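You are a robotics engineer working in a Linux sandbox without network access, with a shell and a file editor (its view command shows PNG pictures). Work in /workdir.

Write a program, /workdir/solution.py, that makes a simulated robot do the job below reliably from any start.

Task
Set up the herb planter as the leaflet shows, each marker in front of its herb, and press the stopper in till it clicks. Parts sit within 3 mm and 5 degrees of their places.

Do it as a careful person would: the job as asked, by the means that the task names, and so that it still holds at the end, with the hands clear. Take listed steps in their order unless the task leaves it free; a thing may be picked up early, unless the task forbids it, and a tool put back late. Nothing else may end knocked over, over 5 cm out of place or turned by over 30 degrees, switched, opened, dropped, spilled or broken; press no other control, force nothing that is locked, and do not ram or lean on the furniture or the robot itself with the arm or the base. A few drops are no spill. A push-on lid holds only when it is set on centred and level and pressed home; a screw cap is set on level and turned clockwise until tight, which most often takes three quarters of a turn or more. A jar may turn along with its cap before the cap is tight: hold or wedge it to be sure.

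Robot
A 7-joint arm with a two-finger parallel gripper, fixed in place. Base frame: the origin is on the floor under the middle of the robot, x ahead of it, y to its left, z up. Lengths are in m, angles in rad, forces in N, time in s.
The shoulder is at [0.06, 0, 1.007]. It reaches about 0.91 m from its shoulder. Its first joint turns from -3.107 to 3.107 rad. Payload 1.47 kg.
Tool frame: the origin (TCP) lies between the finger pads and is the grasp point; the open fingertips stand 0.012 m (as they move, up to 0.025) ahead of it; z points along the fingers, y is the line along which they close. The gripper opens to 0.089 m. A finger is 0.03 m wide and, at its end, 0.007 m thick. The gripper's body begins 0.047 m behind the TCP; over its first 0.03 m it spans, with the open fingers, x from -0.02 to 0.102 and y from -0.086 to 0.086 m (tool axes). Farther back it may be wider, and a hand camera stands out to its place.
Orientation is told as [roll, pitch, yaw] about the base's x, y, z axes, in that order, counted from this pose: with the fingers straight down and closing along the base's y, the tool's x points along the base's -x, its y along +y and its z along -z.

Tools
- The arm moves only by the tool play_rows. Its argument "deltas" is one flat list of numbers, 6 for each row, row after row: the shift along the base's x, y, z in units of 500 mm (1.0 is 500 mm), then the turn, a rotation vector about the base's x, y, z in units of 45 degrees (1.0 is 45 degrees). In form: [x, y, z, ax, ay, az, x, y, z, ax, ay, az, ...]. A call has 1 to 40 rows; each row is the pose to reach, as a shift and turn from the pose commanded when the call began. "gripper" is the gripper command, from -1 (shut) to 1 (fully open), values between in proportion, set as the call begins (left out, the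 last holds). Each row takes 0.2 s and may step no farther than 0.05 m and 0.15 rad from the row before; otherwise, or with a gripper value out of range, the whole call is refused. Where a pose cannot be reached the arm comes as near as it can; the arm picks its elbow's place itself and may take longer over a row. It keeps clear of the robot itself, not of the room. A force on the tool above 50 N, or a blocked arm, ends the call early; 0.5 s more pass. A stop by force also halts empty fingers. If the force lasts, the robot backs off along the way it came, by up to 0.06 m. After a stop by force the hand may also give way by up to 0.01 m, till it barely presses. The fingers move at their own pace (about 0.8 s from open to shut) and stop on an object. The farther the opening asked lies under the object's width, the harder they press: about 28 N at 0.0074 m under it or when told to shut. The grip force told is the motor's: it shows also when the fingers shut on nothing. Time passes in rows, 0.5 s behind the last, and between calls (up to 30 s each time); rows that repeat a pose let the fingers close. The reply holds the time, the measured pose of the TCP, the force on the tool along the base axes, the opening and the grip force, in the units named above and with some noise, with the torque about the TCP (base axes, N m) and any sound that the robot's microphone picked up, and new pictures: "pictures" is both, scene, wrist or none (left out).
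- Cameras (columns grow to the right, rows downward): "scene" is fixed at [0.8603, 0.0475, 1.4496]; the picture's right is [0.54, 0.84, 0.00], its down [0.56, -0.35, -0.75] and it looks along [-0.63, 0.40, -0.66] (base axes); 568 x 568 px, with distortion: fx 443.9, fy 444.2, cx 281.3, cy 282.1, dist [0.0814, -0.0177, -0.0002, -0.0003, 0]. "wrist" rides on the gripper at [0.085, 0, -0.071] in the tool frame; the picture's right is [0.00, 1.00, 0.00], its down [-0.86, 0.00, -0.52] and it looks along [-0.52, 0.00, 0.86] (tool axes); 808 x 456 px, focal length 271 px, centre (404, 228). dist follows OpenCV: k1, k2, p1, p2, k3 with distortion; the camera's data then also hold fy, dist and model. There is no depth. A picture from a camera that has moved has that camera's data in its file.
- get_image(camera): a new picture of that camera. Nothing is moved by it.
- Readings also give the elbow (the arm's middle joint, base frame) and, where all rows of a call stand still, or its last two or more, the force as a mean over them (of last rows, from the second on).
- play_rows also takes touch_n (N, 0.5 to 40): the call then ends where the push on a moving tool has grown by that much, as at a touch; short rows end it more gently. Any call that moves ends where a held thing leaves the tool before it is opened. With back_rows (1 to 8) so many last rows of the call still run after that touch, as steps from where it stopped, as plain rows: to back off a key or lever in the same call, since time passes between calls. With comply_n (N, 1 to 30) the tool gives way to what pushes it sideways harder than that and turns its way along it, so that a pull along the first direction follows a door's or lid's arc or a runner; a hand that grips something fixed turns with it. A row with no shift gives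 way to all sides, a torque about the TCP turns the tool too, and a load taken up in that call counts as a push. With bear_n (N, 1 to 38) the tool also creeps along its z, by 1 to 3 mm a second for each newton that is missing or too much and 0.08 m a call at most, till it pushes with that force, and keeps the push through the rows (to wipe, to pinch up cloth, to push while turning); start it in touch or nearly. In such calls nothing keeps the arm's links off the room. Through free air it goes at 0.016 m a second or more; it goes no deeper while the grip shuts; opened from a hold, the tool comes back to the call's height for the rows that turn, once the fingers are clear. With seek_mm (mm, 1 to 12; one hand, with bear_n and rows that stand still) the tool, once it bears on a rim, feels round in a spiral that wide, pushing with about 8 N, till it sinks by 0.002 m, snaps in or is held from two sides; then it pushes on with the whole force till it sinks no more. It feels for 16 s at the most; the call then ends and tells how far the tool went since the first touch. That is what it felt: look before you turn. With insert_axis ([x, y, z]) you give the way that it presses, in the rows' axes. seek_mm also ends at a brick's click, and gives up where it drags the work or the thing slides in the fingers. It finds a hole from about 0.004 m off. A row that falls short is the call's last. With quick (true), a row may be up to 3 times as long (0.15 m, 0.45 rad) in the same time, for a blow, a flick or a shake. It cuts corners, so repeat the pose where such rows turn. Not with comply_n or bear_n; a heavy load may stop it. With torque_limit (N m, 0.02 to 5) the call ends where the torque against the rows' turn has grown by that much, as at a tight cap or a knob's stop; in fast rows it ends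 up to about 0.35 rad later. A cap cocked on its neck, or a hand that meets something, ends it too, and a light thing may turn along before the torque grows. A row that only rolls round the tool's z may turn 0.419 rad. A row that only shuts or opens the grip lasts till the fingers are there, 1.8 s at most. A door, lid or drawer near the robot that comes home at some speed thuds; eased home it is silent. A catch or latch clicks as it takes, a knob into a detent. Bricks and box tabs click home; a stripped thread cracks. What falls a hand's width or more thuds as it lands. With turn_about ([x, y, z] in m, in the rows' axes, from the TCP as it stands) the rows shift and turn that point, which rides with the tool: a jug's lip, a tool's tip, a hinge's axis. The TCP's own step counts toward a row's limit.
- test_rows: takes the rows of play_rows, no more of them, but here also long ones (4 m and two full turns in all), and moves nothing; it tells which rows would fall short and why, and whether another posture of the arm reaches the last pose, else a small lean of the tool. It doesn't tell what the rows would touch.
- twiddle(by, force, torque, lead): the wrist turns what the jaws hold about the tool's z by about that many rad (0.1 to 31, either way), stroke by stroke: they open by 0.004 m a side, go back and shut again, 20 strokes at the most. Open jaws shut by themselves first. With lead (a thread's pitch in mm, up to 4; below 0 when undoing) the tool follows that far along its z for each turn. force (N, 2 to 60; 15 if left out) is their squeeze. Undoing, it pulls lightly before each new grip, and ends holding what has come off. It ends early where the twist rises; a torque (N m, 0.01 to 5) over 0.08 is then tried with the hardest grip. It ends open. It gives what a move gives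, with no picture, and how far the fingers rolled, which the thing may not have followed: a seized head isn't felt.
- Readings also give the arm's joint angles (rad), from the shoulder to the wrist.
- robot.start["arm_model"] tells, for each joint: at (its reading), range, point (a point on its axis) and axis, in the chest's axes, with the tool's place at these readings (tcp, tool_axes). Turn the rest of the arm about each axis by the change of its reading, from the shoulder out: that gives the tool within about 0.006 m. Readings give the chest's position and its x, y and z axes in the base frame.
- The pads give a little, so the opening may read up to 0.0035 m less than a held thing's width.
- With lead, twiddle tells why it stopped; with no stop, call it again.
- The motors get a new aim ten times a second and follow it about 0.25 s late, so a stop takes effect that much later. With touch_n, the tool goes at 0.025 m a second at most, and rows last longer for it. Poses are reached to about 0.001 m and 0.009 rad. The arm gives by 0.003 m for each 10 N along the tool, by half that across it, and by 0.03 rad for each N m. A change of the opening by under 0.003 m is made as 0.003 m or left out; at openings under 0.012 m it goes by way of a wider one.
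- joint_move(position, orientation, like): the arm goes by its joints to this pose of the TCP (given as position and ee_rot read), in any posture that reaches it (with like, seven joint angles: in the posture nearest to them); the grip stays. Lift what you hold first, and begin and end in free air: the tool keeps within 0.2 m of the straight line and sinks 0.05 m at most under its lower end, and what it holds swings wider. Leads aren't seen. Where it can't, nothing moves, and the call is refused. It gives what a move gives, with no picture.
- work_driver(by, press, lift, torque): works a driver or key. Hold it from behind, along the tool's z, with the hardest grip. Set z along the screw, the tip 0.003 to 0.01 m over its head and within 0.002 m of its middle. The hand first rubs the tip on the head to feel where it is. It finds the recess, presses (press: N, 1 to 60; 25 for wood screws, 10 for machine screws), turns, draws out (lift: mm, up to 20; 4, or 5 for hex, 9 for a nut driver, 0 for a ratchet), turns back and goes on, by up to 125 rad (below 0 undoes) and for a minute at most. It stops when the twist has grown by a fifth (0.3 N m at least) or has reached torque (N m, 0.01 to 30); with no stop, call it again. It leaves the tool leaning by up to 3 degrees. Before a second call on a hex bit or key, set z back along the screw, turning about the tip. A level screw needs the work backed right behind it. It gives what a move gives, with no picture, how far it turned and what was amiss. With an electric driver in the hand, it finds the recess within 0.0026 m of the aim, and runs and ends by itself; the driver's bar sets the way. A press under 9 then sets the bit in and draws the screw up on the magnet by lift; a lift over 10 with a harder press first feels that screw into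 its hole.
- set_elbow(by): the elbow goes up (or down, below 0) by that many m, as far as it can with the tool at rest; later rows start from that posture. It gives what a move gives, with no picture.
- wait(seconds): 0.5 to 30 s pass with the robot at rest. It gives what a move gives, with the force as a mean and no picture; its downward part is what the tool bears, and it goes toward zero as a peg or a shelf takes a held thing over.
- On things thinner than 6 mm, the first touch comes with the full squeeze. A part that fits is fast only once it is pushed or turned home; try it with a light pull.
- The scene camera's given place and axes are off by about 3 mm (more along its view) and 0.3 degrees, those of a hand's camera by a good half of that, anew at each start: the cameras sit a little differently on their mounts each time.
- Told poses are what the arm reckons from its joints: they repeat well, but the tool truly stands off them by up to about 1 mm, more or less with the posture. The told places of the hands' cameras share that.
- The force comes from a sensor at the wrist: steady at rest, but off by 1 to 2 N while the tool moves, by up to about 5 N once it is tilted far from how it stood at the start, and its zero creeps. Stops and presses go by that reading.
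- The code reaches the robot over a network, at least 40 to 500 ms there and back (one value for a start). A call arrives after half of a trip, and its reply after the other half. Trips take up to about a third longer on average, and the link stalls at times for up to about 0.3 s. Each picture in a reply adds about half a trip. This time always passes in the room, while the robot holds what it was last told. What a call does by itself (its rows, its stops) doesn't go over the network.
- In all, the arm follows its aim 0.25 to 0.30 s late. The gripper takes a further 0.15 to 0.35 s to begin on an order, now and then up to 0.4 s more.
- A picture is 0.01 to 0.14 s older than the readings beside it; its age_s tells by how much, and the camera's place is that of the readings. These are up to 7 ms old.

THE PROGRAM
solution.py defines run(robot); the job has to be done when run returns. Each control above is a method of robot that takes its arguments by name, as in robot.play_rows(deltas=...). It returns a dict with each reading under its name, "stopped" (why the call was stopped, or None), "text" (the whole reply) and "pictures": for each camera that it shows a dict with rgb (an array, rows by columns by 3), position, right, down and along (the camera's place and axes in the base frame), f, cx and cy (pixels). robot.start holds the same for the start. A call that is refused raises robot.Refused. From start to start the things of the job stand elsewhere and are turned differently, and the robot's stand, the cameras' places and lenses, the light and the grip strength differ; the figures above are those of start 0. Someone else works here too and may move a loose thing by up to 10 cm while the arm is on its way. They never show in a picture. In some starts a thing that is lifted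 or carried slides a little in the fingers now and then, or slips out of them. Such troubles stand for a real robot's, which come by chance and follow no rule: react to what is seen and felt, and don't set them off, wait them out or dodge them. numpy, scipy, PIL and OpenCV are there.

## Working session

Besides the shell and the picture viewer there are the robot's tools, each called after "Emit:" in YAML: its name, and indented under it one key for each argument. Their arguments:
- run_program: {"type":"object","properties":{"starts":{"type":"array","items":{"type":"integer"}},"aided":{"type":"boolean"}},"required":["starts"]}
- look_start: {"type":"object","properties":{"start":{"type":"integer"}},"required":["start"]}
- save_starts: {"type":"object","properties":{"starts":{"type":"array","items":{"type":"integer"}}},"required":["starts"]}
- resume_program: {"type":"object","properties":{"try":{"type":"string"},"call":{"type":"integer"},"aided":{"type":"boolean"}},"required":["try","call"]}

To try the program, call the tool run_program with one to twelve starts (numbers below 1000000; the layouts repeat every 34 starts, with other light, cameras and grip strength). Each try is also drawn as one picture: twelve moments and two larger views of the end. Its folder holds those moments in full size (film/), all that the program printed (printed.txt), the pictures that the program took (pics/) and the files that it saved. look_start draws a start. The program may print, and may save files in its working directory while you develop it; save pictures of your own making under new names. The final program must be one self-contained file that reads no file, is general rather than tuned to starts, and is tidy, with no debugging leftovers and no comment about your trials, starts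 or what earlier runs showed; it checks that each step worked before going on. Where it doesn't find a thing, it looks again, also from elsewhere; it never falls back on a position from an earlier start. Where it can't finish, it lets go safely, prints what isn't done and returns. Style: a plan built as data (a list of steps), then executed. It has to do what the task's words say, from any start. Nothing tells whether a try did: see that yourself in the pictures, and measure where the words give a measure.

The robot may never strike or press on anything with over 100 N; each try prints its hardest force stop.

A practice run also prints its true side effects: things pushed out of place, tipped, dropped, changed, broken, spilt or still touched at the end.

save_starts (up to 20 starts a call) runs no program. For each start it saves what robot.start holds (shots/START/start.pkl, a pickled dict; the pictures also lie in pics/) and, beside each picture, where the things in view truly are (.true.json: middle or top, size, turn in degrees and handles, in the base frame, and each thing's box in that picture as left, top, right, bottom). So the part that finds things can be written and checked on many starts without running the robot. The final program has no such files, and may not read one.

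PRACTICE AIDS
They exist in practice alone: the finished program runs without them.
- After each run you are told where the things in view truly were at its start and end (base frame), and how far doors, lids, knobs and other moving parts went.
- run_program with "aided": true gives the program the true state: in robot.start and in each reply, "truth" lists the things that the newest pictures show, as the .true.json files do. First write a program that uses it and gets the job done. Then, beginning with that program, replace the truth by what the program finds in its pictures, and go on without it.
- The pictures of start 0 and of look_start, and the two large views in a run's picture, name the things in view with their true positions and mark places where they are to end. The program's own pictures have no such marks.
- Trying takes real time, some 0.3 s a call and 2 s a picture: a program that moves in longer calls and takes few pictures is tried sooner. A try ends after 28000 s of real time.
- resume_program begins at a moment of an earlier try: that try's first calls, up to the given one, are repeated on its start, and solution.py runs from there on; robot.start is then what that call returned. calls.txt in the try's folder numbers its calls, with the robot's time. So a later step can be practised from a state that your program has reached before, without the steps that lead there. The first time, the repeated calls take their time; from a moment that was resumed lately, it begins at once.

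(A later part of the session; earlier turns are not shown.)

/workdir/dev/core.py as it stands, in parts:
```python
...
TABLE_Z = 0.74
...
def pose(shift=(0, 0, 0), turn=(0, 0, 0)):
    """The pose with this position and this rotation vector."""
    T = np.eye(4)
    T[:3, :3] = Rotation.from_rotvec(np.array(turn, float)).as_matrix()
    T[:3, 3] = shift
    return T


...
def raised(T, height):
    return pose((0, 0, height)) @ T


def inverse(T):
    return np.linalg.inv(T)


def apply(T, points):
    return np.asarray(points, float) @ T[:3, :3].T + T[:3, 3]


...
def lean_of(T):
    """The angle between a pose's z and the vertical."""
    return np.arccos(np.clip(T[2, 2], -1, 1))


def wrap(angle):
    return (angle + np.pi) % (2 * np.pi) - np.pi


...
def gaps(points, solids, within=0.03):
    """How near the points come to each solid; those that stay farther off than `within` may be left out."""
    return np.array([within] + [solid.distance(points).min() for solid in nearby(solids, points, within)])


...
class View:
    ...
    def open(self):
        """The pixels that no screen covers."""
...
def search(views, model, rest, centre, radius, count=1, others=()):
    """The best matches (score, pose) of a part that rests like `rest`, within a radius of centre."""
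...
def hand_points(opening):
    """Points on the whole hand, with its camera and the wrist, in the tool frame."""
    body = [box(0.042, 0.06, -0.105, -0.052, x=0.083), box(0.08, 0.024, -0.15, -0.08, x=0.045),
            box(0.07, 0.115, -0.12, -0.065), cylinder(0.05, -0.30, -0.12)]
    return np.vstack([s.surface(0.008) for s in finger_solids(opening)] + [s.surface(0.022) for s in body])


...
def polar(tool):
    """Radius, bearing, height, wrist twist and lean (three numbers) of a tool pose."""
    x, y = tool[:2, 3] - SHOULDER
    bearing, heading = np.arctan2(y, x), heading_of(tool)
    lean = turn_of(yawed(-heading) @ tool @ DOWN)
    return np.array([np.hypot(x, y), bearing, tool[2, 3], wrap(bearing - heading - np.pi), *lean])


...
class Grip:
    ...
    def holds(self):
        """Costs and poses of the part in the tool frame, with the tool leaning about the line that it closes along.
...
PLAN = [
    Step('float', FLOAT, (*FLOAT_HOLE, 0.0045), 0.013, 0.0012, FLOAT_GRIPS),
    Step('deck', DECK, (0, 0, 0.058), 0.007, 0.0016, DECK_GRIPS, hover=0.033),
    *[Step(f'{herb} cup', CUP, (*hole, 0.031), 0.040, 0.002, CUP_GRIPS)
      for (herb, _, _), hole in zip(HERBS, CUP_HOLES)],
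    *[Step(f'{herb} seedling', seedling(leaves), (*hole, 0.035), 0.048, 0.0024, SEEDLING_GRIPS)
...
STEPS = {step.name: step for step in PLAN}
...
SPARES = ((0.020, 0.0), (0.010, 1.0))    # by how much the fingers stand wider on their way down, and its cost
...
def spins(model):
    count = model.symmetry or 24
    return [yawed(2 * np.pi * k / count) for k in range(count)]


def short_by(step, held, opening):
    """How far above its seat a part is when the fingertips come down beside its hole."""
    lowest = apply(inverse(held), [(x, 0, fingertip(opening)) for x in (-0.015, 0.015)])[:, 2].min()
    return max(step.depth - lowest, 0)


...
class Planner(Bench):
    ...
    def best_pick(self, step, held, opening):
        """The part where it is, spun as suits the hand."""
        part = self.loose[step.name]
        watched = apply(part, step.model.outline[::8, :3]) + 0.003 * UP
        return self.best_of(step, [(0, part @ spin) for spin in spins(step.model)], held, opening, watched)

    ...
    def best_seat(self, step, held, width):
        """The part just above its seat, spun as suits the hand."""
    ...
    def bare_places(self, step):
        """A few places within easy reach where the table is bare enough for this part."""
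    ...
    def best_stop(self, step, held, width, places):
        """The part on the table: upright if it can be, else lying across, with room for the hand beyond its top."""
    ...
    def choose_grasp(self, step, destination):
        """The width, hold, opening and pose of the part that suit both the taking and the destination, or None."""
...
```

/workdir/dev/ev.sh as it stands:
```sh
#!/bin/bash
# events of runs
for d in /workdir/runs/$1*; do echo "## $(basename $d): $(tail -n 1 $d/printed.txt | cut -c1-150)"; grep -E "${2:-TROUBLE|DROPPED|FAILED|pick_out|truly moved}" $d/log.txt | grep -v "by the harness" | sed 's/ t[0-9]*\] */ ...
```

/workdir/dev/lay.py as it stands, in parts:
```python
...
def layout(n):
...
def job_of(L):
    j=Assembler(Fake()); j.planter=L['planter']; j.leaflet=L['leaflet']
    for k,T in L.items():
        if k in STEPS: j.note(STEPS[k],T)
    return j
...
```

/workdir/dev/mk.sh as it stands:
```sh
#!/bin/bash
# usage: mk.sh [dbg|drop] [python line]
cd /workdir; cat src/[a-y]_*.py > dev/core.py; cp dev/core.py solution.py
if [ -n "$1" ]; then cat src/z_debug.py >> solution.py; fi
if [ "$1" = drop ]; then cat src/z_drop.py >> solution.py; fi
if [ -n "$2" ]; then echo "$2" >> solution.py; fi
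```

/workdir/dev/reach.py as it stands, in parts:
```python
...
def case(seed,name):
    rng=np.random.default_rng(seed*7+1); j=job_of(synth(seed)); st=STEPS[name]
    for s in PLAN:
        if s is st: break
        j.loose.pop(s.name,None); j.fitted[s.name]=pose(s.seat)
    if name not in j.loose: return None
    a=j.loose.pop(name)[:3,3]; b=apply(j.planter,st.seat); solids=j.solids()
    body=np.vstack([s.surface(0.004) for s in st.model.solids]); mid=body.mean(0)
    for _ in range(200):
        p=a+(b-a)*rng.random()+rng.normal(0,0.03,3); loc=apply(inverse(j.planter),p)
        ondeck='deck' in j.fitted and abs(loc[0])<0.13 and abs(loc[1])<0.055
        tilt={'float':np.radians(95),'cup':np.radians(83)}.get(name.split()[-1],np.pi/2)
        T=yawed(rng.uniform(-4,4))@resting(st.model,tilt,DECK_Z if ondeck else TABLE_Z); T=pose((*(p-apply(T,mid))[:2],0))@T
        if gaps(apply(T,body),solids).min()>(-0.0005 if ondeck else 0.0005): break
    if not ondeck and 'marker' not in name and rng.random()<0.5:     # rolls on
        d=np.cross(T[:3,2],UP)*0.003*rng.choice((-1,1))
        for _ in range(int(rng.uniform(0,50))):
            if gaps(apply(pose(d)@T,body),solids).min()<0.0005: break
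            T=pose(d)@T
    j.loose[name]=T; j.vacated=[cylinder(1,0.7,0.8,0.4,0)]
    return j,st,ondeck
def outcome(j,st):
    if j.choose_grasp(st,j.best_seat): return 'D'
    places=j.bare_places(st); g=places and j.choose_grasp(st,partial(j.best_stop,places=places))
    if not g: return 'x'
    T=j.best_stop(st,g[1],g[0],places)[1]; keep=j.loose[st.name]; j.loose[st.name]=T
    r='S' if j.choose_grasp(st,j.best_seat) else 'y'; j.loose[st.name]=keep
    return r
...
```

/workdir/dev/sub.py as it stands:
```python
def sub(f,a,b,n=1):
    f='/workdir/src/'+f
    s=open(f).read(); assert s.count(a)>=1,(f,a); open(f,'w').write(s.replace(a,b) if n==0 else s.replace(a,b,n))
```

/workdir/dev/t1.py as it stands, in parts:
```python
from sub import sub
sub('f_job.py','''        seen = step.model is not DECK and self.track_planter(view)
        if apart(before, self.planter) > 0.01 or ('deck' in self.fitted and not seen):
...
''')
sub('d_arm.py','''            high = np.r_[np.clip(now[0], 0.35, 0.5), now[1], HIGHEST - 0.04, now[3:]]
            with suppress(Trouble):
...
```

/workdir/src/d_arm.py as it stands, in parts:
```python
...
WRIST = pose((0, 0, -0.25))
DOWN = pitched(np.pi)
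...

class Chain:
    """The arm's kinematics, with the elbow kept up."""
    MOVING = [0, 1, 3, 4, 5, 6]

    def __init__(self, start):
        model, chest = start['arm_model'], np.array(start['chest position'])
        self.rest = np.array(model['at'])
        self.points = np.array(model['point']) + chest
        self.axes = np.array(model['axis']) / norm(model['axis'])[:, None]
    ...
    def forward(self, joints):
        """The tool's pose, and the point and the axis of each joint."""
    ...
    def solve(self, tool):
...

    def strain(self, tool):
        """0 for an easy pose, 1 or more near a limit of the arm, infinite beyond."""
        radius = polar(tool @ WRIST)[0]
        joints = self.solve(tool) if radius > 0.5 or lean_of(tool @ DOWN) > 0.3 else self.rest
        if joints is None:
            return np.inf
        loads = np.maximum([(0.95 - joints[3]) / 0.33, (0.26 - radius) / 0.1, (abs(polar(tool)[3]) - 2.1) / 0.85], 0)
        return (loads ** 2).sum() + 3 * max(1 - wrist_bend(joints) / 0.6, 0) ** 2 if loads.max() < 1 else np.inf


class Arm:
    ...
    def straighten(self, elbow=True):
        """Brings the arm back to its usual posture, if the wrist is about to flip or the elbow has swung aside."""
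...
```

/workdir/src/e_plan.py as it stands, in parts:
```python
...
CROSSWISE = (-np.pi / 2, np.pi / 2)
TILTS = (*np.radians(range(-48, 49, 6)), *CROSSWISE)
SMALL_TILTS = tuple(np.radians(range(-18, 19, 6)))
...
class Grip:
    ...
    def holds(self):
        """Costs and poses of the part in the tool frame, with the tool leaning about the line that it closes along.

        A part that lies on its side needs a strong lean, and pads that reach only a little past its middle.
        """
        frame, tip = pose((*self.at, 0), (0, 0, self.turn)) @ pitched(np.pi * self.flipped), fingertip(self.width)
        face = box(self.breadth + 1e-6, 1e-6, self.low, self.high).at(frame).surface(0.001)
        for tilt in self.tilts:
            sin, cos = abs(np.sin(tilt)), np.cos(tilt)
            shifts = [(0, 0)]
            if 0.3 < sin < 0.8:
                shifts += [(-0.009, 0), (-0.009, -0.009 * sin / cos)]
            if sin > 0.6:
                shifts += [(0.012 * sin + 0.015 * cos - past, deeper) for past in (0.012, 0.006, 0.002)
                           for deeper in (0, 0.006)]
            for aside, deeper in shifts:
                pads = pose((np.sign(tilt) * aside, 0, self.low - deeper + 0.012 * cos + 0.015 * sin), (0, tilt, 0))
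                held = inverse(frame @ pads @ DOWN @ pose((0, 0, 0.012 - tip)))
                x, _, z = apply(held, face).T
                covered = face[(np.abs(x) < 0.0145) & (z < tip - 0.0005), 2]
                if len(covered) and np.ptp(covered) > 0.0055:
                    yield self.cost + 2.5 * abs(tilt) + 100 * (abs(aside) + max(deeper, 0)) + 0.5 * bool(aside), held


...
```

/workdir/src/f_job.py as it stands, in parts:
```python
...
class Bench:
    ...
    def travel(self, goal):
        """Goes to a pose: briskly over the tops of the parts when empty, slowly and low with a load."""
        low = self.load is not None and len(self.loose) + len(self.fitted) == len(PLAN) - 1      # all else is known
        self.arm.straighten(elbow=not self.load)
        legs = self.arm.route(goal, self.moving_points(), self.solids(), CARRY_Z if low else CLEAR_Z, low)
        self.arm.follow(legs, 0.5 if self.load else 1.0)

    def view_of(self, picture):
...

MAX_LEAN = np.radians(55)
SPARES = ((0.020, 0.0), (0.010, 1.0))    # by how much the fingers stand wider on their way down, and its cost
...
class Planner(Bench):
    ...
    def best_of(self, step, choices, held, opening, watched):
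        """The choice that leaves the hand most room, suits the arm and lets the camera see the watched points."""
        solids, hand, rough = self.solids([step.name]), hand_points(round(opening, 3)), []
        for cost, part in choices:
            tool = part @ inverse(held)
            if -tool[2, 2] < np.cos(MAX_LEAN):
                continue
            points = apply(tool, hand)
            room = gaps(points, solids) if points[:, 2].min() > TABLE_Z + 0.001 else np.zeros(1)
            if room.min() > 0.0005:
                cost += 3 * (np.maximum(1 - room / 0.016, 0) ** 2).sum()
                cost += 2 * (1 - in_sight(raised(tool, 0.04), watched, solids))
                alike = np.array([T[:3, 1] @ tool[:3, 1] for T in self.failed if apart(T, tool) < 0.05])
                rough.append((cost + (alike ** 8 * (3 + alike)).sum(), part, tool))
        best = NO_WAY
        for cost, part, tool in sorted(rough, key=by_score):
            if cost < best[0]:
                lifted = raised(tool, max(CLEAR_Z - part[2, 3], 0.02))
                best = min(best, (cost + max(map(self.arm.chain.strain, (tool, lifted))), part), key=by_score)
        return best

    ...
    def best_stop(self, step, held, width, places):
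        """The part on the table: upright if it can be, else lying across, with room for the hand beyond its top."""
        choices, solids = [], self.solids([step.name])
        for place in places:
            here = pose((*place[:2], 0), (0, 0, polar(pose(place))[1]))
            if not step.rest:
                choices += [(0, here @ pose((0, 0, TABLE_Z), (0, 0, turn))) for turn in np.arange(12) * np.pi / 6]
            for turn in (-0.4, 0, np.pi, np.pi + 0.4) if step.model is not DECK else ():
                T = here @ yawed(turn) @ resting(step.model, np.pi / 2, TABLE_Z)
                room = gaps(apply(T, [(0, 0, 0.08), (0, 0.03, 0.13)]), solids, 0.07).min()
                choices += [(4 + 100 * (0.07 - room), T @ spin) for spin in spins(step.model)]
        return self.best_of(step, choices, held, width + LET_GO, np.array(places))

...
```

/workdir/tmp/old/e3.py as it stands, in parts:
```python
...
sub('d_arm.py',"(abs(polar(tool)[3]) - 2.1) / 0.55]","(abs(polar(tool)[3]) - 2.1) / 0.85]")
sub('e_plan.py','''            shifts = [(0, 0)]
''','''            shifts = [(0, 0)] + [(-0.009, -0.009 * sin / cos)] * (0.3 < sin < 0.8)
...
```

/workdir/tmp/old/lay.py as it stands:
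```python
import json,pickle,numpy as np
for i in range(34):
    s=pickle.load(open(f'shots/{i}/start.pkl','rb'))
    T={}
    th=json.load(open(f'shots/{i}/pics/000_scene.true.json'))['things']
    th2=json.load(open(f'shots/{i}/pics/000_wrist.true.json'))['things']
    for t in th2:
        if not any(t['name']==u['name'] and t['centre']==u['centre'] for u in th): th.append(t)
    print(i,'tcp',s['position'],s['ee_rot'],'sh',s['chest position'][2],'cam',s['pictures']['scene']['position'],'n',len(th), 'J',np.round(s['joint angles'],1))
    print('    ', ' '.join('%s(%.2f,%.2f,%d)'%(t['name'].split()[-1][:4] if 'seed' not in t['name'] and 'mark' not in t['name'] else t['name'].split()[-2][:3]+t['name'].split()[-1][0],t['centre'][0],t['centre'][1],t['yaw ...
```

```bash
cd /workdir; dev/py dev/lay.py | tail -3; ls shots | wc -l; python3 - <<'EOF'
import glob,re,numpy as np
seen={}
for f in sorted(glob.glob('/workdir/runs/*/log.txt')):
    m=re.search(r'orient_planter \[ *(-?[\d.]+) +(-?[\d.]+) +[\d.]+ *\] h(-?[\d.]+)',open(f).read())
    if m:
        x,y,h=map(float,m.groups()); s=int(f.split('start')[1].split('/')[0]); seen[s]=(s%34,round((h-np.degrees(np.arctan2(y,x-60))+90+180)%360-180),round(np.hypot(x-60,y)))
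print(sorted(seen.values()))
EOF
```

```text
leaflet 34 [0.55 0.6  0.61] 0.75 [0.82 0.84 0.84 0.85 0.85 0.85]
yaw [-159  -48  -27  -24  -21  -19  -19  -18  -14  -13  -11  -11  -10  -10   -7   -7   -4   -4   -1   -1    0    3    4    5    8   10   11   11   14   14   16   29   50  169]
n [15 15 15 15 15 15 15 15 15 15 15 15 15 15 15 15 15 15 15 15 15 15 15 15 15 15 15 15 15 15 15 15 15 15]
34
[(0, 28, 577), (0, 29, 578), (1, 10, 432), (1, 11, 432), (2, -19, 618), (2, -19, 619), (3, 50, 560), (3, 50, 562), (4, -1, 618), (5, -10, 486), (6, 11, 607), (6, 11, 608), (7, -4, 520), (7, -4, 520), (8, -11, 526), (8, -10, 526), (9, 10, 622), (9, 10, 623), (10, 17, 515), (10, 17, 516), (11, 3, 585), (11, 4, 584), (12, -4, 621), (12, -4, 621), (13, -19, 546), (16, 170, 573), (16, 170, 574), (22, -14, 564), (26, -11, 473), (28, 0, 615), (30, -159, 670), (30, -159, 670), (31, -18, 552), (32, 4, 449), (33, -27, 617)]
```

```bash
cd /workdir; sed -i "s/j=job_of(synth(seed)); st=STEPS\[name\]/j=job_of(layout(seed%34)); st=STEPS[name]/; s/{'float':np.radians(95),'cup':np.radians(83)}/{'cup':np.radians(83),'stopper':np.pi}/" dev/reach.py; sed -i "s/    if not ondeck and 'marker' not in name and rng/    if not ondeck and 'marker' not in name and name!='stopper' and rng/" dev/reach.py;  (timeout 560 dev/py dev/reach.py "range(68)" float stopper > tmp/o1.txt 2>&1 & timeout 560 dev/py dev/reach.py "range(68)" "rosemary marker" "basil marker" "thyme marker"  > tmp/o2.txt 2>&1; wait); cat tmp/o1.txt tmp/o2.txt
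```

```text
float xSDSDxDxDSDDDyxyyDDxDDDDSxDDxxDxSDDxSxSSDSxxDSDDDDDSDDDSxSxDDSxxDDDD 0x 5x 7x 13y 14x 15y 16y 19x 25x 28x 29x 31x 35x 37x 42x 43x 56x 58x 62x 63x 43s
stopper xxxxxxxxxxxxxxxxxxxxxxxxxxxxxxxxxxxxxxxxxxxxxxxxxxxxxxxxyxxxxxxxxxxx 0x 1x 2x 3x 4x 5x 6x 7x 8x 9x 10x 11x 12x 13x 14x 15x 16x 17x 18x 19x 20x 21x 22x 23x 24x 25xd 26x 27x 28x 29xd 30x 31x 32x 33x 34x 35x 36x 37x 38x 39x 40x 41x 42x 43x 44x 45x 46x 47x 48x 49x 50x 51x 52x 53x 54x 55x 56yd 57x 58x 59x 60x 61x 62xd 63x 64x 65x 66x 67xd 248s
rosemary marker xyDxxxyxSxyyxxDSySxDxySDyxxDxxyxDSxyxxySyxDyyyxxDxyDyxxxxDyDSSxxyDxx 0xd 1y 3x 4x 5xd 6y 7xd 9x 10y 11y 12x 13x 16y 18x 20xd 21y 24y 25x 26x 28x 29xd 30y 31x 34x 35y 36x 37xd 38y 40y 41x 43y 44y 45yd 46x 47x 49xd 50y 52y 53xd 54xd 55x 56x 58y 62x 63x 64y 66xd 67xd 68s
basil marker xyDDxxyDDyDyySxxySSDDyxDDSxxxxxSySSySxxSyxDyDxxDyDyDxyyyDxDDDSDyxDyx 0x 1y 4x 5x 6y 9y 11y 12y 14x 15xd 16y 21yd 22x 26xd 27x 28xd 29x 30x 32y 35y 37xd 38x 40y 41xd 43y 45x 46x 48y 50y 52x 53y 54y 55y 57x 63y 64x 66y 67x 65s
thyme marker xDDxyxDxyxDyDSyxySSDyyyDSSxDyDySxxxxSxxyDyySxxxDyyyDxyyyxySDySxxyDSS 0x 3x 4y 5x 7xd 8y 9x 11y 14y 15xd 16y 20yd 21y 22y 26xd 28y 30y 32x 33x 34x 35x 37x 38x 39y 41yd 42y 44x 45xd 46x 48yd 49y 50y 52x 53yd 54yd 55y 56x 57y 60y 62x 63x 64y 71s
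```

```bash
cd /workdir; cat > tmp/s3.py <<'EOF'
from reach import *
def why(j,st):
    for grip in st.grips:
        for cost,held in grip.holds():
            lean=np.degrees(np.pi-lean_of(held))
            t=min(j.best_pick(st,held,grip.width+s)[0] for s,_ in SPARES)
            if t<np.inf: print('   w',grip.width,E(inverse(held)),'take %.1f put %.1f short %.1f'%(t,j.best_seat(st,held,grip.width)[0],1000*short_by(st,held,grip.width)))
for seed in (1,6,9,0,4,5):
    j,st,d=case(seed,'basil marker'); T=j.loose[st.name]; print(seed,P(T),'in planter',apply(inverse(j.planter),T[:3,3])*1000,'top dir',np.degrees(wrap(np.arctan2(T[1,2],T[0,2])-polar(T)[1])),'r',polar(T)[0]); why(j,st)
    places=j.bare_places(st); g=places and j.choose_grasp(st,partial(j.best_stop,places=places))
    if g:
        T=j.best_stop(st,g[1],g[0],places)[1]; j.loose[st.name]=T; print('  stop',P(T),'top dir',np.degrees(wrap(np.arctan2(T[1,2],T[0,2])-polar(T)[1])),'r',polar(T)[0]); why(j,st)
j=job_of(layout(1)); st=STEPS['basil marker']
for s in PLAN[:9]: j.loose.pop(s.name); j.fitted[s.name]=pose(s.seat)
for cost,held in st.grips[0].holds():
    if np.pi-lean_of(held)>0.6: print(E(inverse(held)),'put %.1f short %.1f'%(j.best_seat(st,held,0.04)[0],1000*short_by(st,held,0.04)))
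EOF
dev/py tmp/s3.py
```

```text
1 [ 297.3  -337.37  743.5 ] h169.5 l90.0 in planter [ 257.37 -187.7     3.5 ] top dir 134.4261710359051 r 0.4124625927922133
   w 0.04 [ -0.   -25.99  39.32] r[-98.86  98.86  44.01] take 0.0 put inf short 2.0
   w 0.04 [ -0.   -25.32  39.99] r[-102.8   102.8    39.46] take 0.0 put inf short 2.0
   w 0.04 [ -0.   -22.16  33.  ] r[-69.28  69.28  69.28] take 0.0 put inf short 0.0
   w 0.04 [ -0.   -22.16  27.  ] r[-69.28  69.28  69.28] take 0.0 put inf short 2.0
   w 0.04 [ 0.   22.16 33.  ] r[ 69.28 -69.28  69.28] take 0.0 put inf short 0.0
   w 0.04 [ 0.   22.16 27.  ] r[ 69.28 -69.28  69.28] take 0.1 put inf short 2.0
  stop [465.67 256.57 743.5 ] h-176.6 l90.0 top dir -90.0 r 0.48000000000000004
   w 0.04 [ -0.   -25.99  39.32] r[-98.86  98.86  44.01] take 0.0 put inf short 2.0
   w 0.04 [ -0.   -25.32  39.99] r[-102.8   102.8    39.46] take 0.0 put inf short 2.0
   w 0.04 [ -0.   -22.16  33.  ] r[-69.28  69.28  69.28] take 0.0 put inf short 0.0
   w 0.04 [ -0.   -22.16  27.  ] r[-69.28  69.28  69.28] take 0.0 put inf short 2.0
   w 0.04 [ 0.   22.16 33.  ] r[ 69.28 -69.28  69.28] take 0.0 put inf short 0.0
   w 0.04 [ 0.   22.16 27.  ] r[ 69.28 -69.28  69.28] take 0.0 put inf short 2.0
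6 [420.41 321.21 743.5 ] h39.9 l90.0 in planter [  64.11 -148.74    3.5 ] top dir -91.76497847034341 r 0.48277950915896395
   w 0.04 [ -0.   -25.99  39.32] r[-98.86  98.86  44.01] take 0.0 put inf short 2.0
   w 0.04 [ -0.   -25.32  39.99] r[-102.8   102.8    39.46] take 0.0 put inf short 2.0
   w 0.04 [ -0.   -22.16  33.  ] r[-69.28  69.28  69.28] take 0.0 put inf short 0.0
   w 0.04 [ -0.   -22.16  27.  ] r[-69.28  69.28  69.28] take 0.0 put inf short 2.0
   w 0.04 [ 0.   22.16 33.  ] r[ 69.28 -69.28  69.28] take 0.0 put inf short 0.0
   w 0.04 [ 0.   22.16 27.  ] r[ 69.28 -69.28  69.28] take 0.0 put inf short 2.0
  stop [ 72.52 479.84 743.5 ] h-143.3 l90.0 top dir -112.91831180523293 r 0.48
   w 0.04 [ -0.   -25.99  39.32] r[-98.86  98.86  44.01] take 0.0 put inf short 2.0
   w 0.04 [ -0.   -25.32  39.99] r[-102.8   102.8    39.46] take 0.0 put inf short 2.0
   w 0.04 [ -0.   -22.16  33.  ] r[-69.28  69.28  69.28] take 0.0 put inf short 0.0
   w 0.04 [ -0.   -22.16  27.  ] r[-69.28  69.28  69.28] take 0.0 put inf short 2.0
   w 0.04 [ 0.   22.16 33.  ] r[ 69.28 -69.28  69.28] take 0.0 put inf short 0.0
   w 0.04 [ 0.   22.16 27.  ] r[ 69.28 -69.28  69.28] take 0.0 put inf short 2.0
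9 [390.19 391.45 743.5 ] h164.3 l90.0 in planter [   7.99 -114.39    3.5 ] top dir 24.43375391733524 r 0.5121118859802029
   w 0.04 [ -0.   -22.16  27.  ] r[-69.28  69.28  69.28] take 7.3 put inf short 2.0
  stop [ 70.27 479.89 743.5 ] h59.9 l90.0 top dir 90.0 r 0.48
   w 0.04 [ -0.   -25.99  39.32] r[-98.86  98.86  44.01] take 0.0 put inf short 2.0
   w 0.04 [ -0.   -25.32  39.99] r[-102.8   102.8    39.46] take 0.0 put inf short 2.0
   w 0.04 [ -0.   -22.16  33.  ] r[-69.28  69.28  69.28] take 0.0 put inf short 0.0
   w 0.04 [ -0.   -22.16  27.  ] r[-69.28  69.28  69.28] take 0.0 put inf short 2.0
   w 0.04 [ 0.   22.16 33.  ] r[ 69.28 -69.28  69.28] take 0.0 put inf short 0.0
   w 0.04 [ 0.   22.16 27.  ] r[ 69.28 -69.28  69.28] take 0.0 put inf short 2.0
0 [402.35 445.81 743.5 ] h-90.2 l90.0 in planter [100.77 -91.32   3.5 ] top dir 127.31234862761401 r 0.56209484300043
4 [376.61 371.82 743.5 ] h60.2 l90.0 in planter [  37.89 -130.69    3.5 ] top dir -79.34268310795895 r 0.48835791520313193
5 [ 327.75 -281.55  743.5 ] h83.9 l90.0 in planter [ 296.15 -155.62    3.5 ] top dir 40.32224875727258 r 0.38853353340135655
[-0.   -9.04 45.32] r[-98.86  98.86  44.01] put inf short 0.0
[-0.   -0.04 45.32] r[-98.86  98.86  44.01] put inf short 0.0
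[ -0.   -15.99  45.32] r[-98.86  98.86  44.01] put inf short 0.0
[ -0.   -15.99  39.32] r[-98.86  98.86  44.01] put inf short 2.0
[ -0.   -21.99  39.32] r[-98.86  98.86  44.01] put inf short 2.0
[ -0.   -25.99  39.32] r[-98.86  98.86  44.01] put inf short 2.0
[-0.   -8.14 45.99] r[-102.8   102.8    39.46] put inf short 0.0
[ 0.    0.86 45.99] r[-102.8   102.8    39.46] put inf short 0.0
[ -0.   -15.32  45.99] r[-102.8   102.8    39.46] put inf short 0.0
[ -0.   -15.32  39.99] r[-102.8   102.8    39.46] put inf short 2.0
[ -0.   -21.32  39.99] r[-102.8   102.8    39.46] put inf short 2.0
[ -0.   -25.32  39.99] r[-102.8   102.8    39.46] put inf short 2.0
[-0.   -7.15 46.37] r[-106.65  106.65   34.65] put inf short 0.0
[ 0.    1.85 46.37] r[-106.65  106.65   34.65] put inf short 0.0
[ 0.    1.85 52.9 ] r[-106.65  106.65   34.65] put inf short 0.0
[ 0.    7.15 46.37] r[ 106.65 -106.65   34.65] put 5.1 short 0.0
[-0.   -1.85 46.37] r[ 106.65 -106.65   34.65] put 5.3 short 0.0
[-0.   -1.85 52.9 ] r[ 106.65 -106.65   34.65] put 3.8 short 0.0
[ 0.    8.14 45.99] r[ 102.8  -102.8    39.46] put 5.1 short 0.0
[-0.   -0.86 45.99] r[ 102.8  -102.8    39.46] put 5.3 short 0.0
[ 0.   15.32 45.99] r[ 102.8  -102.8    39.46] put 5.2 short 0.0
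[ 0.   15.32 39.99] r[ 102.8  -102.8    39.46] put 7.5 short 2.0
[ 0.   21.32 39.99] r[ 102.8  -102.8    39.46] put 7.3 short 2.0
[ 0.   25.32 39.99] r[ 102.8  -102.8    39.46] put 6.3 short 2.0
[ 0.    9.04 45.32] r[ 98.86 -98.86  44.01] put 3.6 short 0.0
[ 0.    0.04 45.32] r[ 98.86 -98.86  44.01] put 3.7 short 0.0
[ 0.   15.99 45.32] r[ 98.86 -98.86  44.01] put 3.7 short 0.0
[ 0.   15.99 39.32] r[ 98.86 -98.86  44.01] put 5.8 short 2.0
[ 0.   21.99 39.32] r[ 98.86 -98.86  44.01] put 5.9 short 2.0
[ 0.   25.99 39.32] r[ 98.86 -98.86  44.01] put inf short 2.0
[ -0.   -12.16  33.  ] r[-69.28  69.28  69.28] put inf short 0.0
[ -0.   -12.16  33.  ] r[-69.28  69.28  69.28] put inf short 0.0
[ -0.   -12.16  27.  ] r[-69.28  69.28  69.28] put inf short 2.0
[ -0.   -18.16  33.  ] r[-69.28  69.28  69.28] put inf short 0.0
[ -0.   -18.16  27.  ] r[-69.28  69.28  69.28] put inf short 2.0
[ -0.   -22.16  33.  ] r[-69.28  69.28  69.28] put inf short 0.0
[ -0.   -22.16  27.  ] r[-69.28  69.28  69.28] put inf short 2.0
[ 0.   12.16 33.  ] r[ 69.28 -69.28  69.28] put inf short 0.0
[ 0.   12.16 33.  ] r[ 69.28 -69.28  69.28] put inf short 0.0
[ 0.   12.16 27.  ] r[ 69.28 -69.28  69.28] put inf short 2.0
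[ 0.   18.16 33.  ] r[ 69.28 -69.28  69.28] put inf short 0.0
[ 0.   18.16 27.  ] r[ 69.28 -69.28  69.28] put inf short 2.0
[ 0.   22.16 33.  ] r[ 69.28 -69.28  69.28] put inf short 0.0
[ 0.   22.16 27.  ] r[ 69.28 -69.28  69.28] put inf short 2.0
```

```bash
cd /workdir; for d in runs/01[6-9]* runs/02[0-3]*; do awk -v r=$(basename $d) '/== /{step=$0; sub(/.*== +/,"",step)} /truly slid|slipped out|left the tool|leaves the tool|thud/{s=$0; sub(/^\[[^]]*\] */,"",s); print r, step, "|", substr(s,1,110)}' $d/log.txt; done | grep -v "truly slid" | cut -c1-170; echo; for d in runs/01[6-9]* runs/02[0-3]*; do echo -n "$(basename $d):$(grep -c 'truly slid' $d/log.txt) "; done; echo; W=170 dev/ev.sh 025 "DROPPED|pick_out" | grep -A2 "DROPPED.*\(marker\|stopper\|neck\)" | grep -v "^--"
```

```text
016_start100 basil seedling | stop: stopped in row 23: the held thing left the tool; the commanded pose is now the measured one ['heard: thu
016_start100 basil seedling | TROUBLE a move was stopped: stopped in row 23: the held thing left the tool; the commanded pose is now the mea
016_start102 rosemary marker | stop: stopped in row 11: the held thing left the tool; the commanded pose is now the measured one [] F [-0.3, 
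016_start102 rosemary marker | TROUBLE a move was stopped: stopped in row 11: the held thing left the tool; the commanded pose is now the mea
017_start102 deck | stop: stopped in row 12: the held thing left the tool [] F [0.2, -0.3, 0.0] w 0.0 [291.3 416.1 814.1] h-173.6 
017_start102 deck | TROUBLE a move was stopped: stopped in row 12: the held thing left the tool ['pick', 'grip', 'back_off', 'rise
017_start102 rosemary marker | stop: stopped in row 13: the held thing left the tool ['heard: thud'] F [-0.3, 0.0, -0.2] w 0.0 [ 423.4  371.8
017_start102 rosemary marker | TROUBLE a move was stopped: stopped in row 13: the held thing left the tool ['bare_places', 'sweep', 'travel',
019_start108 basil seedling | stop: stopped in row 10: the held thing left the tool ['heard: thud'] F [-0.7, 0.4, 0.3] w 0.0105 [195.7 481.1
019_start108 basil seedling | TROUBLE a move was stopped: stopped in row 10: the held thing left the tool ['complete', 'place', 'travel', 'f
020_start111 float | stop: None ['heard: thud'] F [-0.3, -0.6, -0.5] w 0.0181 [505.5 397.5 945.7] h131.4 l0.3
020_start111 thyme cup | stop: None ['heard: thud'] F [0.3, 0.0, 0.0] w 0.0669 [354.2 627.9 920.5] h-92.1 l6.4
020_start112 deck | stop: None ['heard: thud'] F [0.2, -0.3, -0.5] w 0.0204 [ 443.8 -120.3  928.6] h101.3 l0.3
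020_start113 rosemary cup | stop: None ['heard: thud'] F [-0.1, 0.0, 0.6] w 0.0676 [330.1 534.2 918.9] h-95.9 l0.0
020_start113 basil seedling | stop: None ['heard: thud'] F [-0.7, -1.3, 0.9] w 0.0476 [368.2 394.2 924.7] h-7.0 l0.4
020_start113 rosemary marker | stop: stopped in row 13: the held thing left the tool ['heard: thud, thud'] F [-0.4, -4.0, 1.5] w 0.0176 [546.
020_start113 rosemary marker | TROUBLE a move was stopped: stopped in row 13: the held thing left the tool ['set_down', 'travel', 'follow']
020_start113 basil marker | stop: None ['heard: thud'] F [-0.2, -1.9, 0.4] w 0.052 [469.6 219.  900. ] h157.1 l6.1
020_start114 basil cup | stop: None ['heard: thud'] F [-0.1, 0.3, 0.7] w 0.068 [272.2 656.4 921.4] h-104.7 l5.9
021_start166 basil cup | stop: stopped in row 14: the held thing left the tool [] F [-0.7, 0.6, -0.3] w 0.0076 [522.8 226.5 847.3] h132
021_start166 basil cup | TROUBLE a move was stopped: stopped in row 14: the held thing left the tool ['travel', 'follow', 'check']
021_start166 thyme seedling | stop: stopped in row 4: the held thing left the tool [] F [-0.3, 0.5, -1.7] w 0.0108 [633.1 294.9 888.9] h-75.
021_start166 thyme seedling | TROUBLE a move was stopped: stopped in row 4: the held thing left the tool ['move', 'follow', 'check']

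016_start100:1 016_start101:0 016_start102:0 016_start103:0 016_start104:1 016_start105:0 017_start100:2 017_start102:7 017_start105:1 018_start100: 019_start102:2 019_start105:3 019_start106:0 019_start107:4 019_start108:3 019_start110:2 020_start111:13 020_start112:1 020_start113:10 020_start114:6 021_start138:3 021_start142:0 021_start144:2 021_start152:10 021_start162:0 021_start166:12 022_start170:0 022_start171:7 022_start173:1 022_start182:1 022_start186:1 022_start200:5 023_start173:4 023_start181:0 023_start192:2 023_start198:0 023_start200:1 023_start201:4 
[c433 p137] DROPPED rosemary marker at [334.5 389.9 879.3] h120.8 l0.1 planter frame [-26.7 -47.3 181.1]
[c448 p143] pick_out ('rosemary marker', True, '[371.5 358.3 810.7] h-73.5 l0.0') 36.7s
## 025_start179: The herb planter is set up.
[c416 p134] DROPPED thyme marker at [554.1 250.2 786.3] h-149.1 l0.1 planter frame [ 220.1 -164.4 89.6]
[c432 p140] pick_out ('thyme marker', True, '[563.4 240.4 743.3] h-20.7 l89.9') 40.5s
[c469 p149] DROPPED filler neck at [624.1 218.1 785.8] h137.7 l0.1 planter frame [ 296.4 -158.9 83.1]
[c485 p155] pick_out ('filler neck', True, '[625.7 174. 740.4] h-4.5 l0.0') 14.0s
## 025_start180: Not done: thyme cup, rosemary seedling, basil seedling, thyme seedling, rosemary marker, basil marker, thyme marker, filler neck, stopper
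[c294 p100] DROPPED rosemary marker at [548.2 195.4 846.6] h80.8 l1.5 planter frame [-74.5 -55.3 150. ]
[c310 p106] pick_out ('rosemary marker', True, '[525.3 138.3 743.9] h-168.8 l89.9') 43.7s
[c366 p121] DROPPED thyme marker at [ 483.9 -140.9 785.7] h11.5 l0.1 planter frame [266. -77.7 87.5]
[c382 p127] pick_out ('thyme marker', True, '[ 474.8 -139.2 747.2] h6.6 l83.6') 39.3s
[c397 p133] pick_out ('thyme marker', True, '[ 474.9 -139.3 745.5] h23.1 l86.1') 44.4s
[c495 p161] DROPPED filler neck at [558.4 -53.2 836. ] h73.2 l0.1 planter frame [169.3 -16.5 132.1]
[c513 p167] pick_out ('filler neck', True, '[561.2 -86.3 740.6] h7.4 l0.0') 19.2sawk: fatal: cannot open file `runs/018_start100/log.txt' for reading: No such file or directory
grep: runs/018_start100/log.txt: No such file or directory
```

```bash
cd /workdir; cat > tmp/e.py <<'EOF'
from sub import sub
sub('e_plan.py','range(-48, 49, 6)','range(-60, 61, 6)')
sub('e_plan.py','''            if sin > 0.6:
''','''            if sin > 0.45:
''')
sub('f_job.py','MAX_LEAN = np.radians(55)','MAX_LEAN = np.radians(62)')
sub('d_arm.py','''class Chain:''','''class Chain:''')
sub('d_arm.py','''    def strain(self, tool):
        """0 for an easy pose, 1 or more near a limit of the arm, infinite beyond."""
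        radius = polar(tool @ WRIST)[0]
        joints = self.solve(tool) if radius > 0.5 or lean_of(tool @ DOWN) > 0.3 else self.rest
        if joints is None:
            return np.inf
''','''    def strain(self, tool, solids=()):
        """0 for an easy pose, 1 or more near a limit of the arm, infinite beyond or with the wrist on something."""
        radius, joints = polar(tool @ WRIST)[0], self.rest
        if radius > 0.5 or lean_of(tool @ DOWN) > 0.3:
            joints = self.solve(tool)
            if joints is None:
                return np.inf
            wrist = self.forward(joints)[1][5:6]
            if min(wrist[0, 2] - TABLE_Z, gaps(wrist, solids, 0.1).min()) < 0.075:
                return np.inf
''')
sub('f_job.py','''            if -tool[2, 2] < np.cos(MAX_LEAN):
                continue
''','''            lean = lean_of(tool @ DOWN)
            if lean > MAX_LEAN:
                continue
''')
sub('f_job.py','''                cost += 3 * (np.maximum(1 - room / 0.016, 0) ** 2).sum()
''','''                cost += 3 * (np.maximum(1 - room / 0.016, 0) ** 2).sum() + 2 * lean ** 4
''')
sub('f_job.py','''                best = min(best, (cost + max(map(self.arm.chain.strain, (tool, lifted))), part), key=by_score)
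''','''                strain = max(self.arm.chain.strain(T, solids) for T in (tool, lifted))
                best = min(best, (cost + strain, part), key=by_score)
''')
sub('f_job.py','''        low = self.load is not None and len(self.loose) + len(self.fitted) == len(PLAN) - 1      # all else is known
        self.arm.straighten(elbow=not self.load)
''','''        self.arm.straighten(elbow=not self.load)
        all_known = len(self.loose) + len(self.fitted) == len(PLAN) - 1
        low = bool(self.load) and all_known and max(lean_of(T @ DOWN) for T in (self.arm.tool, goal)) < 0.6
''')
EOF
dev/py tmp/e.py; dev/mk.sh; (timeout 570 dev/py dev/reach.py "range(34)" float stopper > tmp/o1.txt 2>&1 & timeout 570 dev/py dev/reach.py "range(68)" "rosemary marker" "basil marker" "thyme marker"  > tmp/o2.txt 2>&1; wait); cat tmp/o1.txt tmp/o2.txt
```

```text
float xSDSDxDxDDDDDSxSSDSxDDDDDxDDxxDxDD 0x 5x 7x 14x 19x 25x 28x 29x 31x 42s
stopper xxxxxxxxxxxxxxxxxxxxxxxxxxxxxxxxxx 0x 1x 2x 3x 4x 5x 6x 7x 8x 9x 10x 11x 12x 13x 14x 15x 16x 17x 18x 19x 20x 21x 22x 23x 24x 25xd 26x 27x 28x 29xd 30x 31x 32x 33x 146s
rosemary marker xyDxxxyxSxyyxxDSySxDxySDyxxDxxyxDSxyxxySyxDyyyxxDxyDyxxxxDyDSSxxyDxx 0xd 1y 3x 4x 5xd 6y 7xd 9x 10y 11y 12x 13x 16y 18x 20xd 21y 24y 25x 26x 28x 29xd 30y 31x 34x 35y 36x 37xd 38y 40y 41x 43y 44y 45yd 46x 47x 49xd 50y 52y 53xd 54xd 55x 56x 58y 62x 63x 64y 66xd 67xd 108s
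basil marker xyDDxxyDDyDyySxxySSDDyxDDSxxxxxSySSySxxSyxDyDxxDyDyDxyyyDxDDDSDyxDyx 0x 1y 4x 5x 6y 9y 11y 12y 14x 15xd 16y 21yd 22x 26xd 27x 28xd 29x 30x 32y 35y 37xd 38x 40y 41xd 43y 45x 46x 48y 50y 52x 53y 54y 55y 57x 63y 64x 66y 67x 98s
thyme marker xDDxyxDxyxDyDSyxySSDyyyDSSxDyDySxxxxSxxyDyySxxxDyyyDxyyyxySDySxxyDSS 0x 3x 4y 5x 7xd 8y 9x 11y 14y 15xd 16y 20yd 21y 22y 26xd 28y 30y 32x 33x 34x 35x 37x 38x 39y 41yd 42y 44x 45xd 46x 48yd 49y 50y 52x 53yd 54yd 55y 56x 57y 60y 62x 63x 64y 98s
```

```bash
cd /workdir; cat > tmp/s3.py <<'EOF'
from reach import *
j,st,d=case(6,'basil marker'); part=j.loose[st.name]
for cost,held in st.grips[0].holds():
    rel=np.degrees(np.pi-lean_of(held))
    if 25<rel<70:
        o=[]
        for sp in spins(st.model):
            tool=part@sp@inverse(held)
            if lean_of(tool@DOWN)<1.1:
                p=apply(tool,hand_points(0.05)); k=p[:,2].argmin()
                o.append('lean %.0f camz %.0f low %.1f at %s'%(np.degrees(lean_of(tool@DOWN)),tool[2,0]*100,(p[k,2]-TABLE_Z)*1000,hand_points(0.05)[k]*1000))
        if o and p[k,2]>TABLE_Z-0.012 and abs(inverse(held)[1,3])>0.018: print('rel %.0f'%rel,inverse(held)[:3,3]*1000,o,'put %.1f'%j.best_seat(st,held,0.04)[0])
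EOF
dev/py tmp/s3.py
```

```text
rel 60 [ -0.   -22.43  43.07] ['lean 30 camz 50 low -1.6 at [-15.5  -32.5   22.89]'] put inf
rel 60 [ -0.   -22.43  37.07] ['lean 30 camz 50 low -1.6 at [-15.5  -32.5   22.89]'] put inf
rel 54 [ -0.   -22.37  38.34] ['lean 36 camz 59 low -1.8 at [-15.5  -32.5   22.89]'] put inf
rel 48 [ -0.   -21.99  39.32] ['lean 42 camz 67 low -1.9 at [-15.5  -32.5   22.89]'] put inf
rel 48 [ -0.   -25.99  39.32] ['lean 42 camz 67 low 2.1 at [-15.5  -32.5   22.89]'] put inf
rel 42 [ -0.   -21.32  39.99] ['lean 48 camz 74 low -2.0 at [-15.5  -32.5   22.89]'] put inf
rel 42 [ -0.   -25.32  39.99] ['lean 48 camz 74 low 2.0 at [-15.5  -32.5   22.89]'] put inf
rel 36 [ -0.   -20.34  46.37] ['lean 54 camz 81 low -2.2 at [-15.5  -32.5   22.89]'] put inf
rel 36 [ -0.   -20.34  40.37] ['lean 54 camz 81 low -2.2 at [-15.5  -32.5   22.89]'] put inf
rel 36 [ -0.   -24.34  40.37] ['lean 54 camz 81 low 1.8 at [-15.5  -32.5   22.89]'] put inf
rel 30 [ -0.   -19.07  46.43] ['lean 60 camz 87 low -2.3 at [-15.5  -32.5   22.89]'] put inf
rel 30 [ -0.   -19.07  40.43] ['lean 60 camz 87 low -2.3 at [-15.5  -32.5   22.89]'] put inf
rel 30 [ -0.   -23.07  40.43] ['lean 60 camz 87 low 1.7 at [-15.5  -32.5   22.89]'] put inf
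rel 48 [ 0.   21.99 39.32] ['lean 42 camz -67 low -5.5 at [104. -30. -52.]'] put 8.0
rel 48 [ 0.   25.99 39.32] ['lean 42 camz -67 low -1.5 at [104. -30. -52.]'] put 7.5
rel 54 [ 0.   22.37 38.34] ['lean 36 camz -59 low -1.8 at [ 15.5  -32.5   22.89]'] put 8.3
rel 60 [ 0.   22.43 43.07] ['lean 30 camz -50 low -1.6 at [ 15.5  -32.5   22.89]'] put 5.8
rel 60 [ 0.   22.43 37.07] ['lean 30 camz -50 low -1.6 at [ 15.5  -32.5   22.89]'] put 7.9
```

```bash
cd /workdir; sed -i 's/for deeper in (0, 0.006)\]/for deeper in (0, 0.006, 0.010)]/' src/e_plan.py; dev/mk.sh; dev/py tmp/s3.py | grep -v "camz [0-9]"; cat > tmp/s4.py <<'EOF'
from reach import *
j,st,d=case(6,'stopper'); part=j.loose[st.name]; places=j.bare_places(st); print(P(part))
for cost,held in st.grips[1].holds():
    rel=np.degrees(lean_of(held))
    if 25<rel<70:
        t=j.best_pick(st,held,0.042)[0]
        if t<np.inf:
            c,T=j.best_stop(st,held,0.032,places); print('rel %.0f'%rel,inverse(held)[:3,3]*1000,'camz %.2f'%(part@inverse(held))[2,0],'take %.1f stop %.1f'%(t,c),T is not None and P(T))
EOF
dev/py tmp/s4.py
```

```text
rel 48 [ 0.   21.99 39.32] ['lean 42 camz -67 low -5.5 at [104. -30. -52.]'] put 8.0
rel 48 [ 0.   21.99 35.32] ['lean 42 camz -67 low -5.5 at [104. -30. -52.]'] put 8.0
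rel 48 [ 0.   25.99 39.32] ['lean 42 camz -67 low -1.5 at [104. -30. -52.]'] put 7.5
rel 48 [ 0.   25.99 35.32] ['lean 42 camz -67 low -1.5 at [104. -30. -52.]'] put 7.5
rel 54 [ 0.   22.37 38.34] ['lean 36 camz -59 low -1.8 at [ 15.5  -32.5   22.89]'] put 8.3
rel 54 [ 0.   22.37 34.34] ['lean 36 camz -59 low -1.8 at [ 15.5  -32.5   22.89]'] put 8.3
rel 54 [ 0.   26.37 34.34] ['lean 36 camz -59 low 2.2 at [ 15.5  -32.5   22.89]'] put 8.2
rel 60 [ 0.   22.43 43.07] ['lean 30 camz -50 low -1.6 at [ 15.5  -32.5   22.89]'] put 5.8
rel 60 [ 0.   22.43 37.07] ['lean 30 camz -50 low -1.6 at [ 15.5  -32.5   22.89]'] put 7.9
rel 60 [ 0.   22.43 33.07] ['lean 30 camz -50 low -1.6 at [ 15.5  -32.5   22.89]'] put 7.9
rel 60 [ 0.   26.43 33.07] ['lean 30 camz -50 low 2.4 at [ 15.5  -32.5   22.89]'] put 8.0
[540.14 344.21 759.  ] h-140.1 l180.0
rel 36 [  7.59   0.   -11.97] camz -0.59 take 0.3 stop inf False
rel 30 [  6.45   0.   -12.07] camz -0.50 take 0.2 stop inf False
rel 30 [ -2.55   0.   -12.07] camz -0.50 take 0.2 stop inf False
rel 30 [ -6.45   0.   -12.07] camz 0.50 take 0.2 stop inf False
rel 30 [  2.55   0.   -12.07] camz 0.50 take 0.2 stop inf False
rel 36 [ -7.59   0.   -11.97] camz 0.59 take 0.3 stop inf False
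rel 42 [ -8.64   0.   -11.55] camz 0.67 take 0.6 stop inf False
rel 48 [ -9.59   0.   -10.81] camz 0.74 take 1.0 stop inf False
rel 54 [-10.44   0.    -9.78] camz 0.81 take 1.6 stop inf False
rel 60 [-11.18   0.    -8.44] camz 0.87 take 2.4 stop inf False
```

```bash
cd /workdir; cat > tmp/e.py <<'EOF'
from sub import sub
sub('f_job.py','''                choices += [(4 + 100 * (0.07 - room), T @ spin) for spin in spins(step.model)]
''','''                choices += [(4 + 100 * (0.07 - room) + 600 * gap, raised(T, gap) @ spin)
                            for spin in spins(step.model) for gap in (0, 0.005)]
''')
EOF
dev/py tmp/e.py; dev/mk.sh; sed -i "s/T=j.best_stop(st,g\[1\],g\[0\],places)\[1\]; keep/T=j.best_stop(st,g[1],g[0],places)[1]; T=raised(T,TABLE_Z-extent(placed(st.model.solids,T))[0]); keep/; s/    r='S' if j.choose_grasp(st,j.best_seat) else 'y'; j.loose\[st.name\]=keep/    r='S' if j.choose_grasp(st,j.best_seat) else ('y' if deep else {'S':'T'}.get(outcome(j,st,1),'y')); j.loose[st.name]=keep/; s/def outcome(j,st):/def outcome(j,st,deep=0):/" dev/reach.py; (timeout 570 dev/py dev/reach.py "range(12)" stopper > tmp/o1.txt 2>&1 & timeout 570 dev/py dev/reach.py "range(68)" "rosemary marker" "basil marker" "thyme marker"  > tmp/o2.txt 2>&1; wait); cat tmp/o1.txt tmp/o2.txt
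```

```text
stopper TTTTTTTTTTTT  145s
rosemary marker xyDSxSSxDxSSxxDDySxDxSSDSxxDxxyxDSSyxxSSDxDSSSxxDxyDDxxSSDSDSSxxyDxx 0xd 1y 4x 7xd 9x 12x 13x 16y 18x 20xd 25x 26x 28x 29xd 30y 31x 35y 36x 37xd 41x 46x 47x 49xd 50y 53xd 54xd 62x 63x 64y 66xd 67xd 165s
basil marker xyDDxSDDDSDSDSxxySSDDSxDDDxxxxxSySSyDxxSSxDDDxSDDDyDxDDSDxDDDSDyxDyS 0x 1y 4x 14x 15xd 16y 22x 26xd 27x 28xd 29x 30x 32y 35y 37xd 38x 41xd 45x 50y 52x 57x 63y 64x 66y 144s
thyme marker xDDxSxDxSSDSDSDxySSDSSSDSDxDSDySxxxxSSxSDSDDxxxDSDyDxSSSxDDDSSxxyDSS 0x 3x 5x 7xd 15xd 16y 26xd 30y 32x 33x 34x 35x 38x 44x 45xd 46x 50y 52x 56x 62x 63x 64y 147s
```

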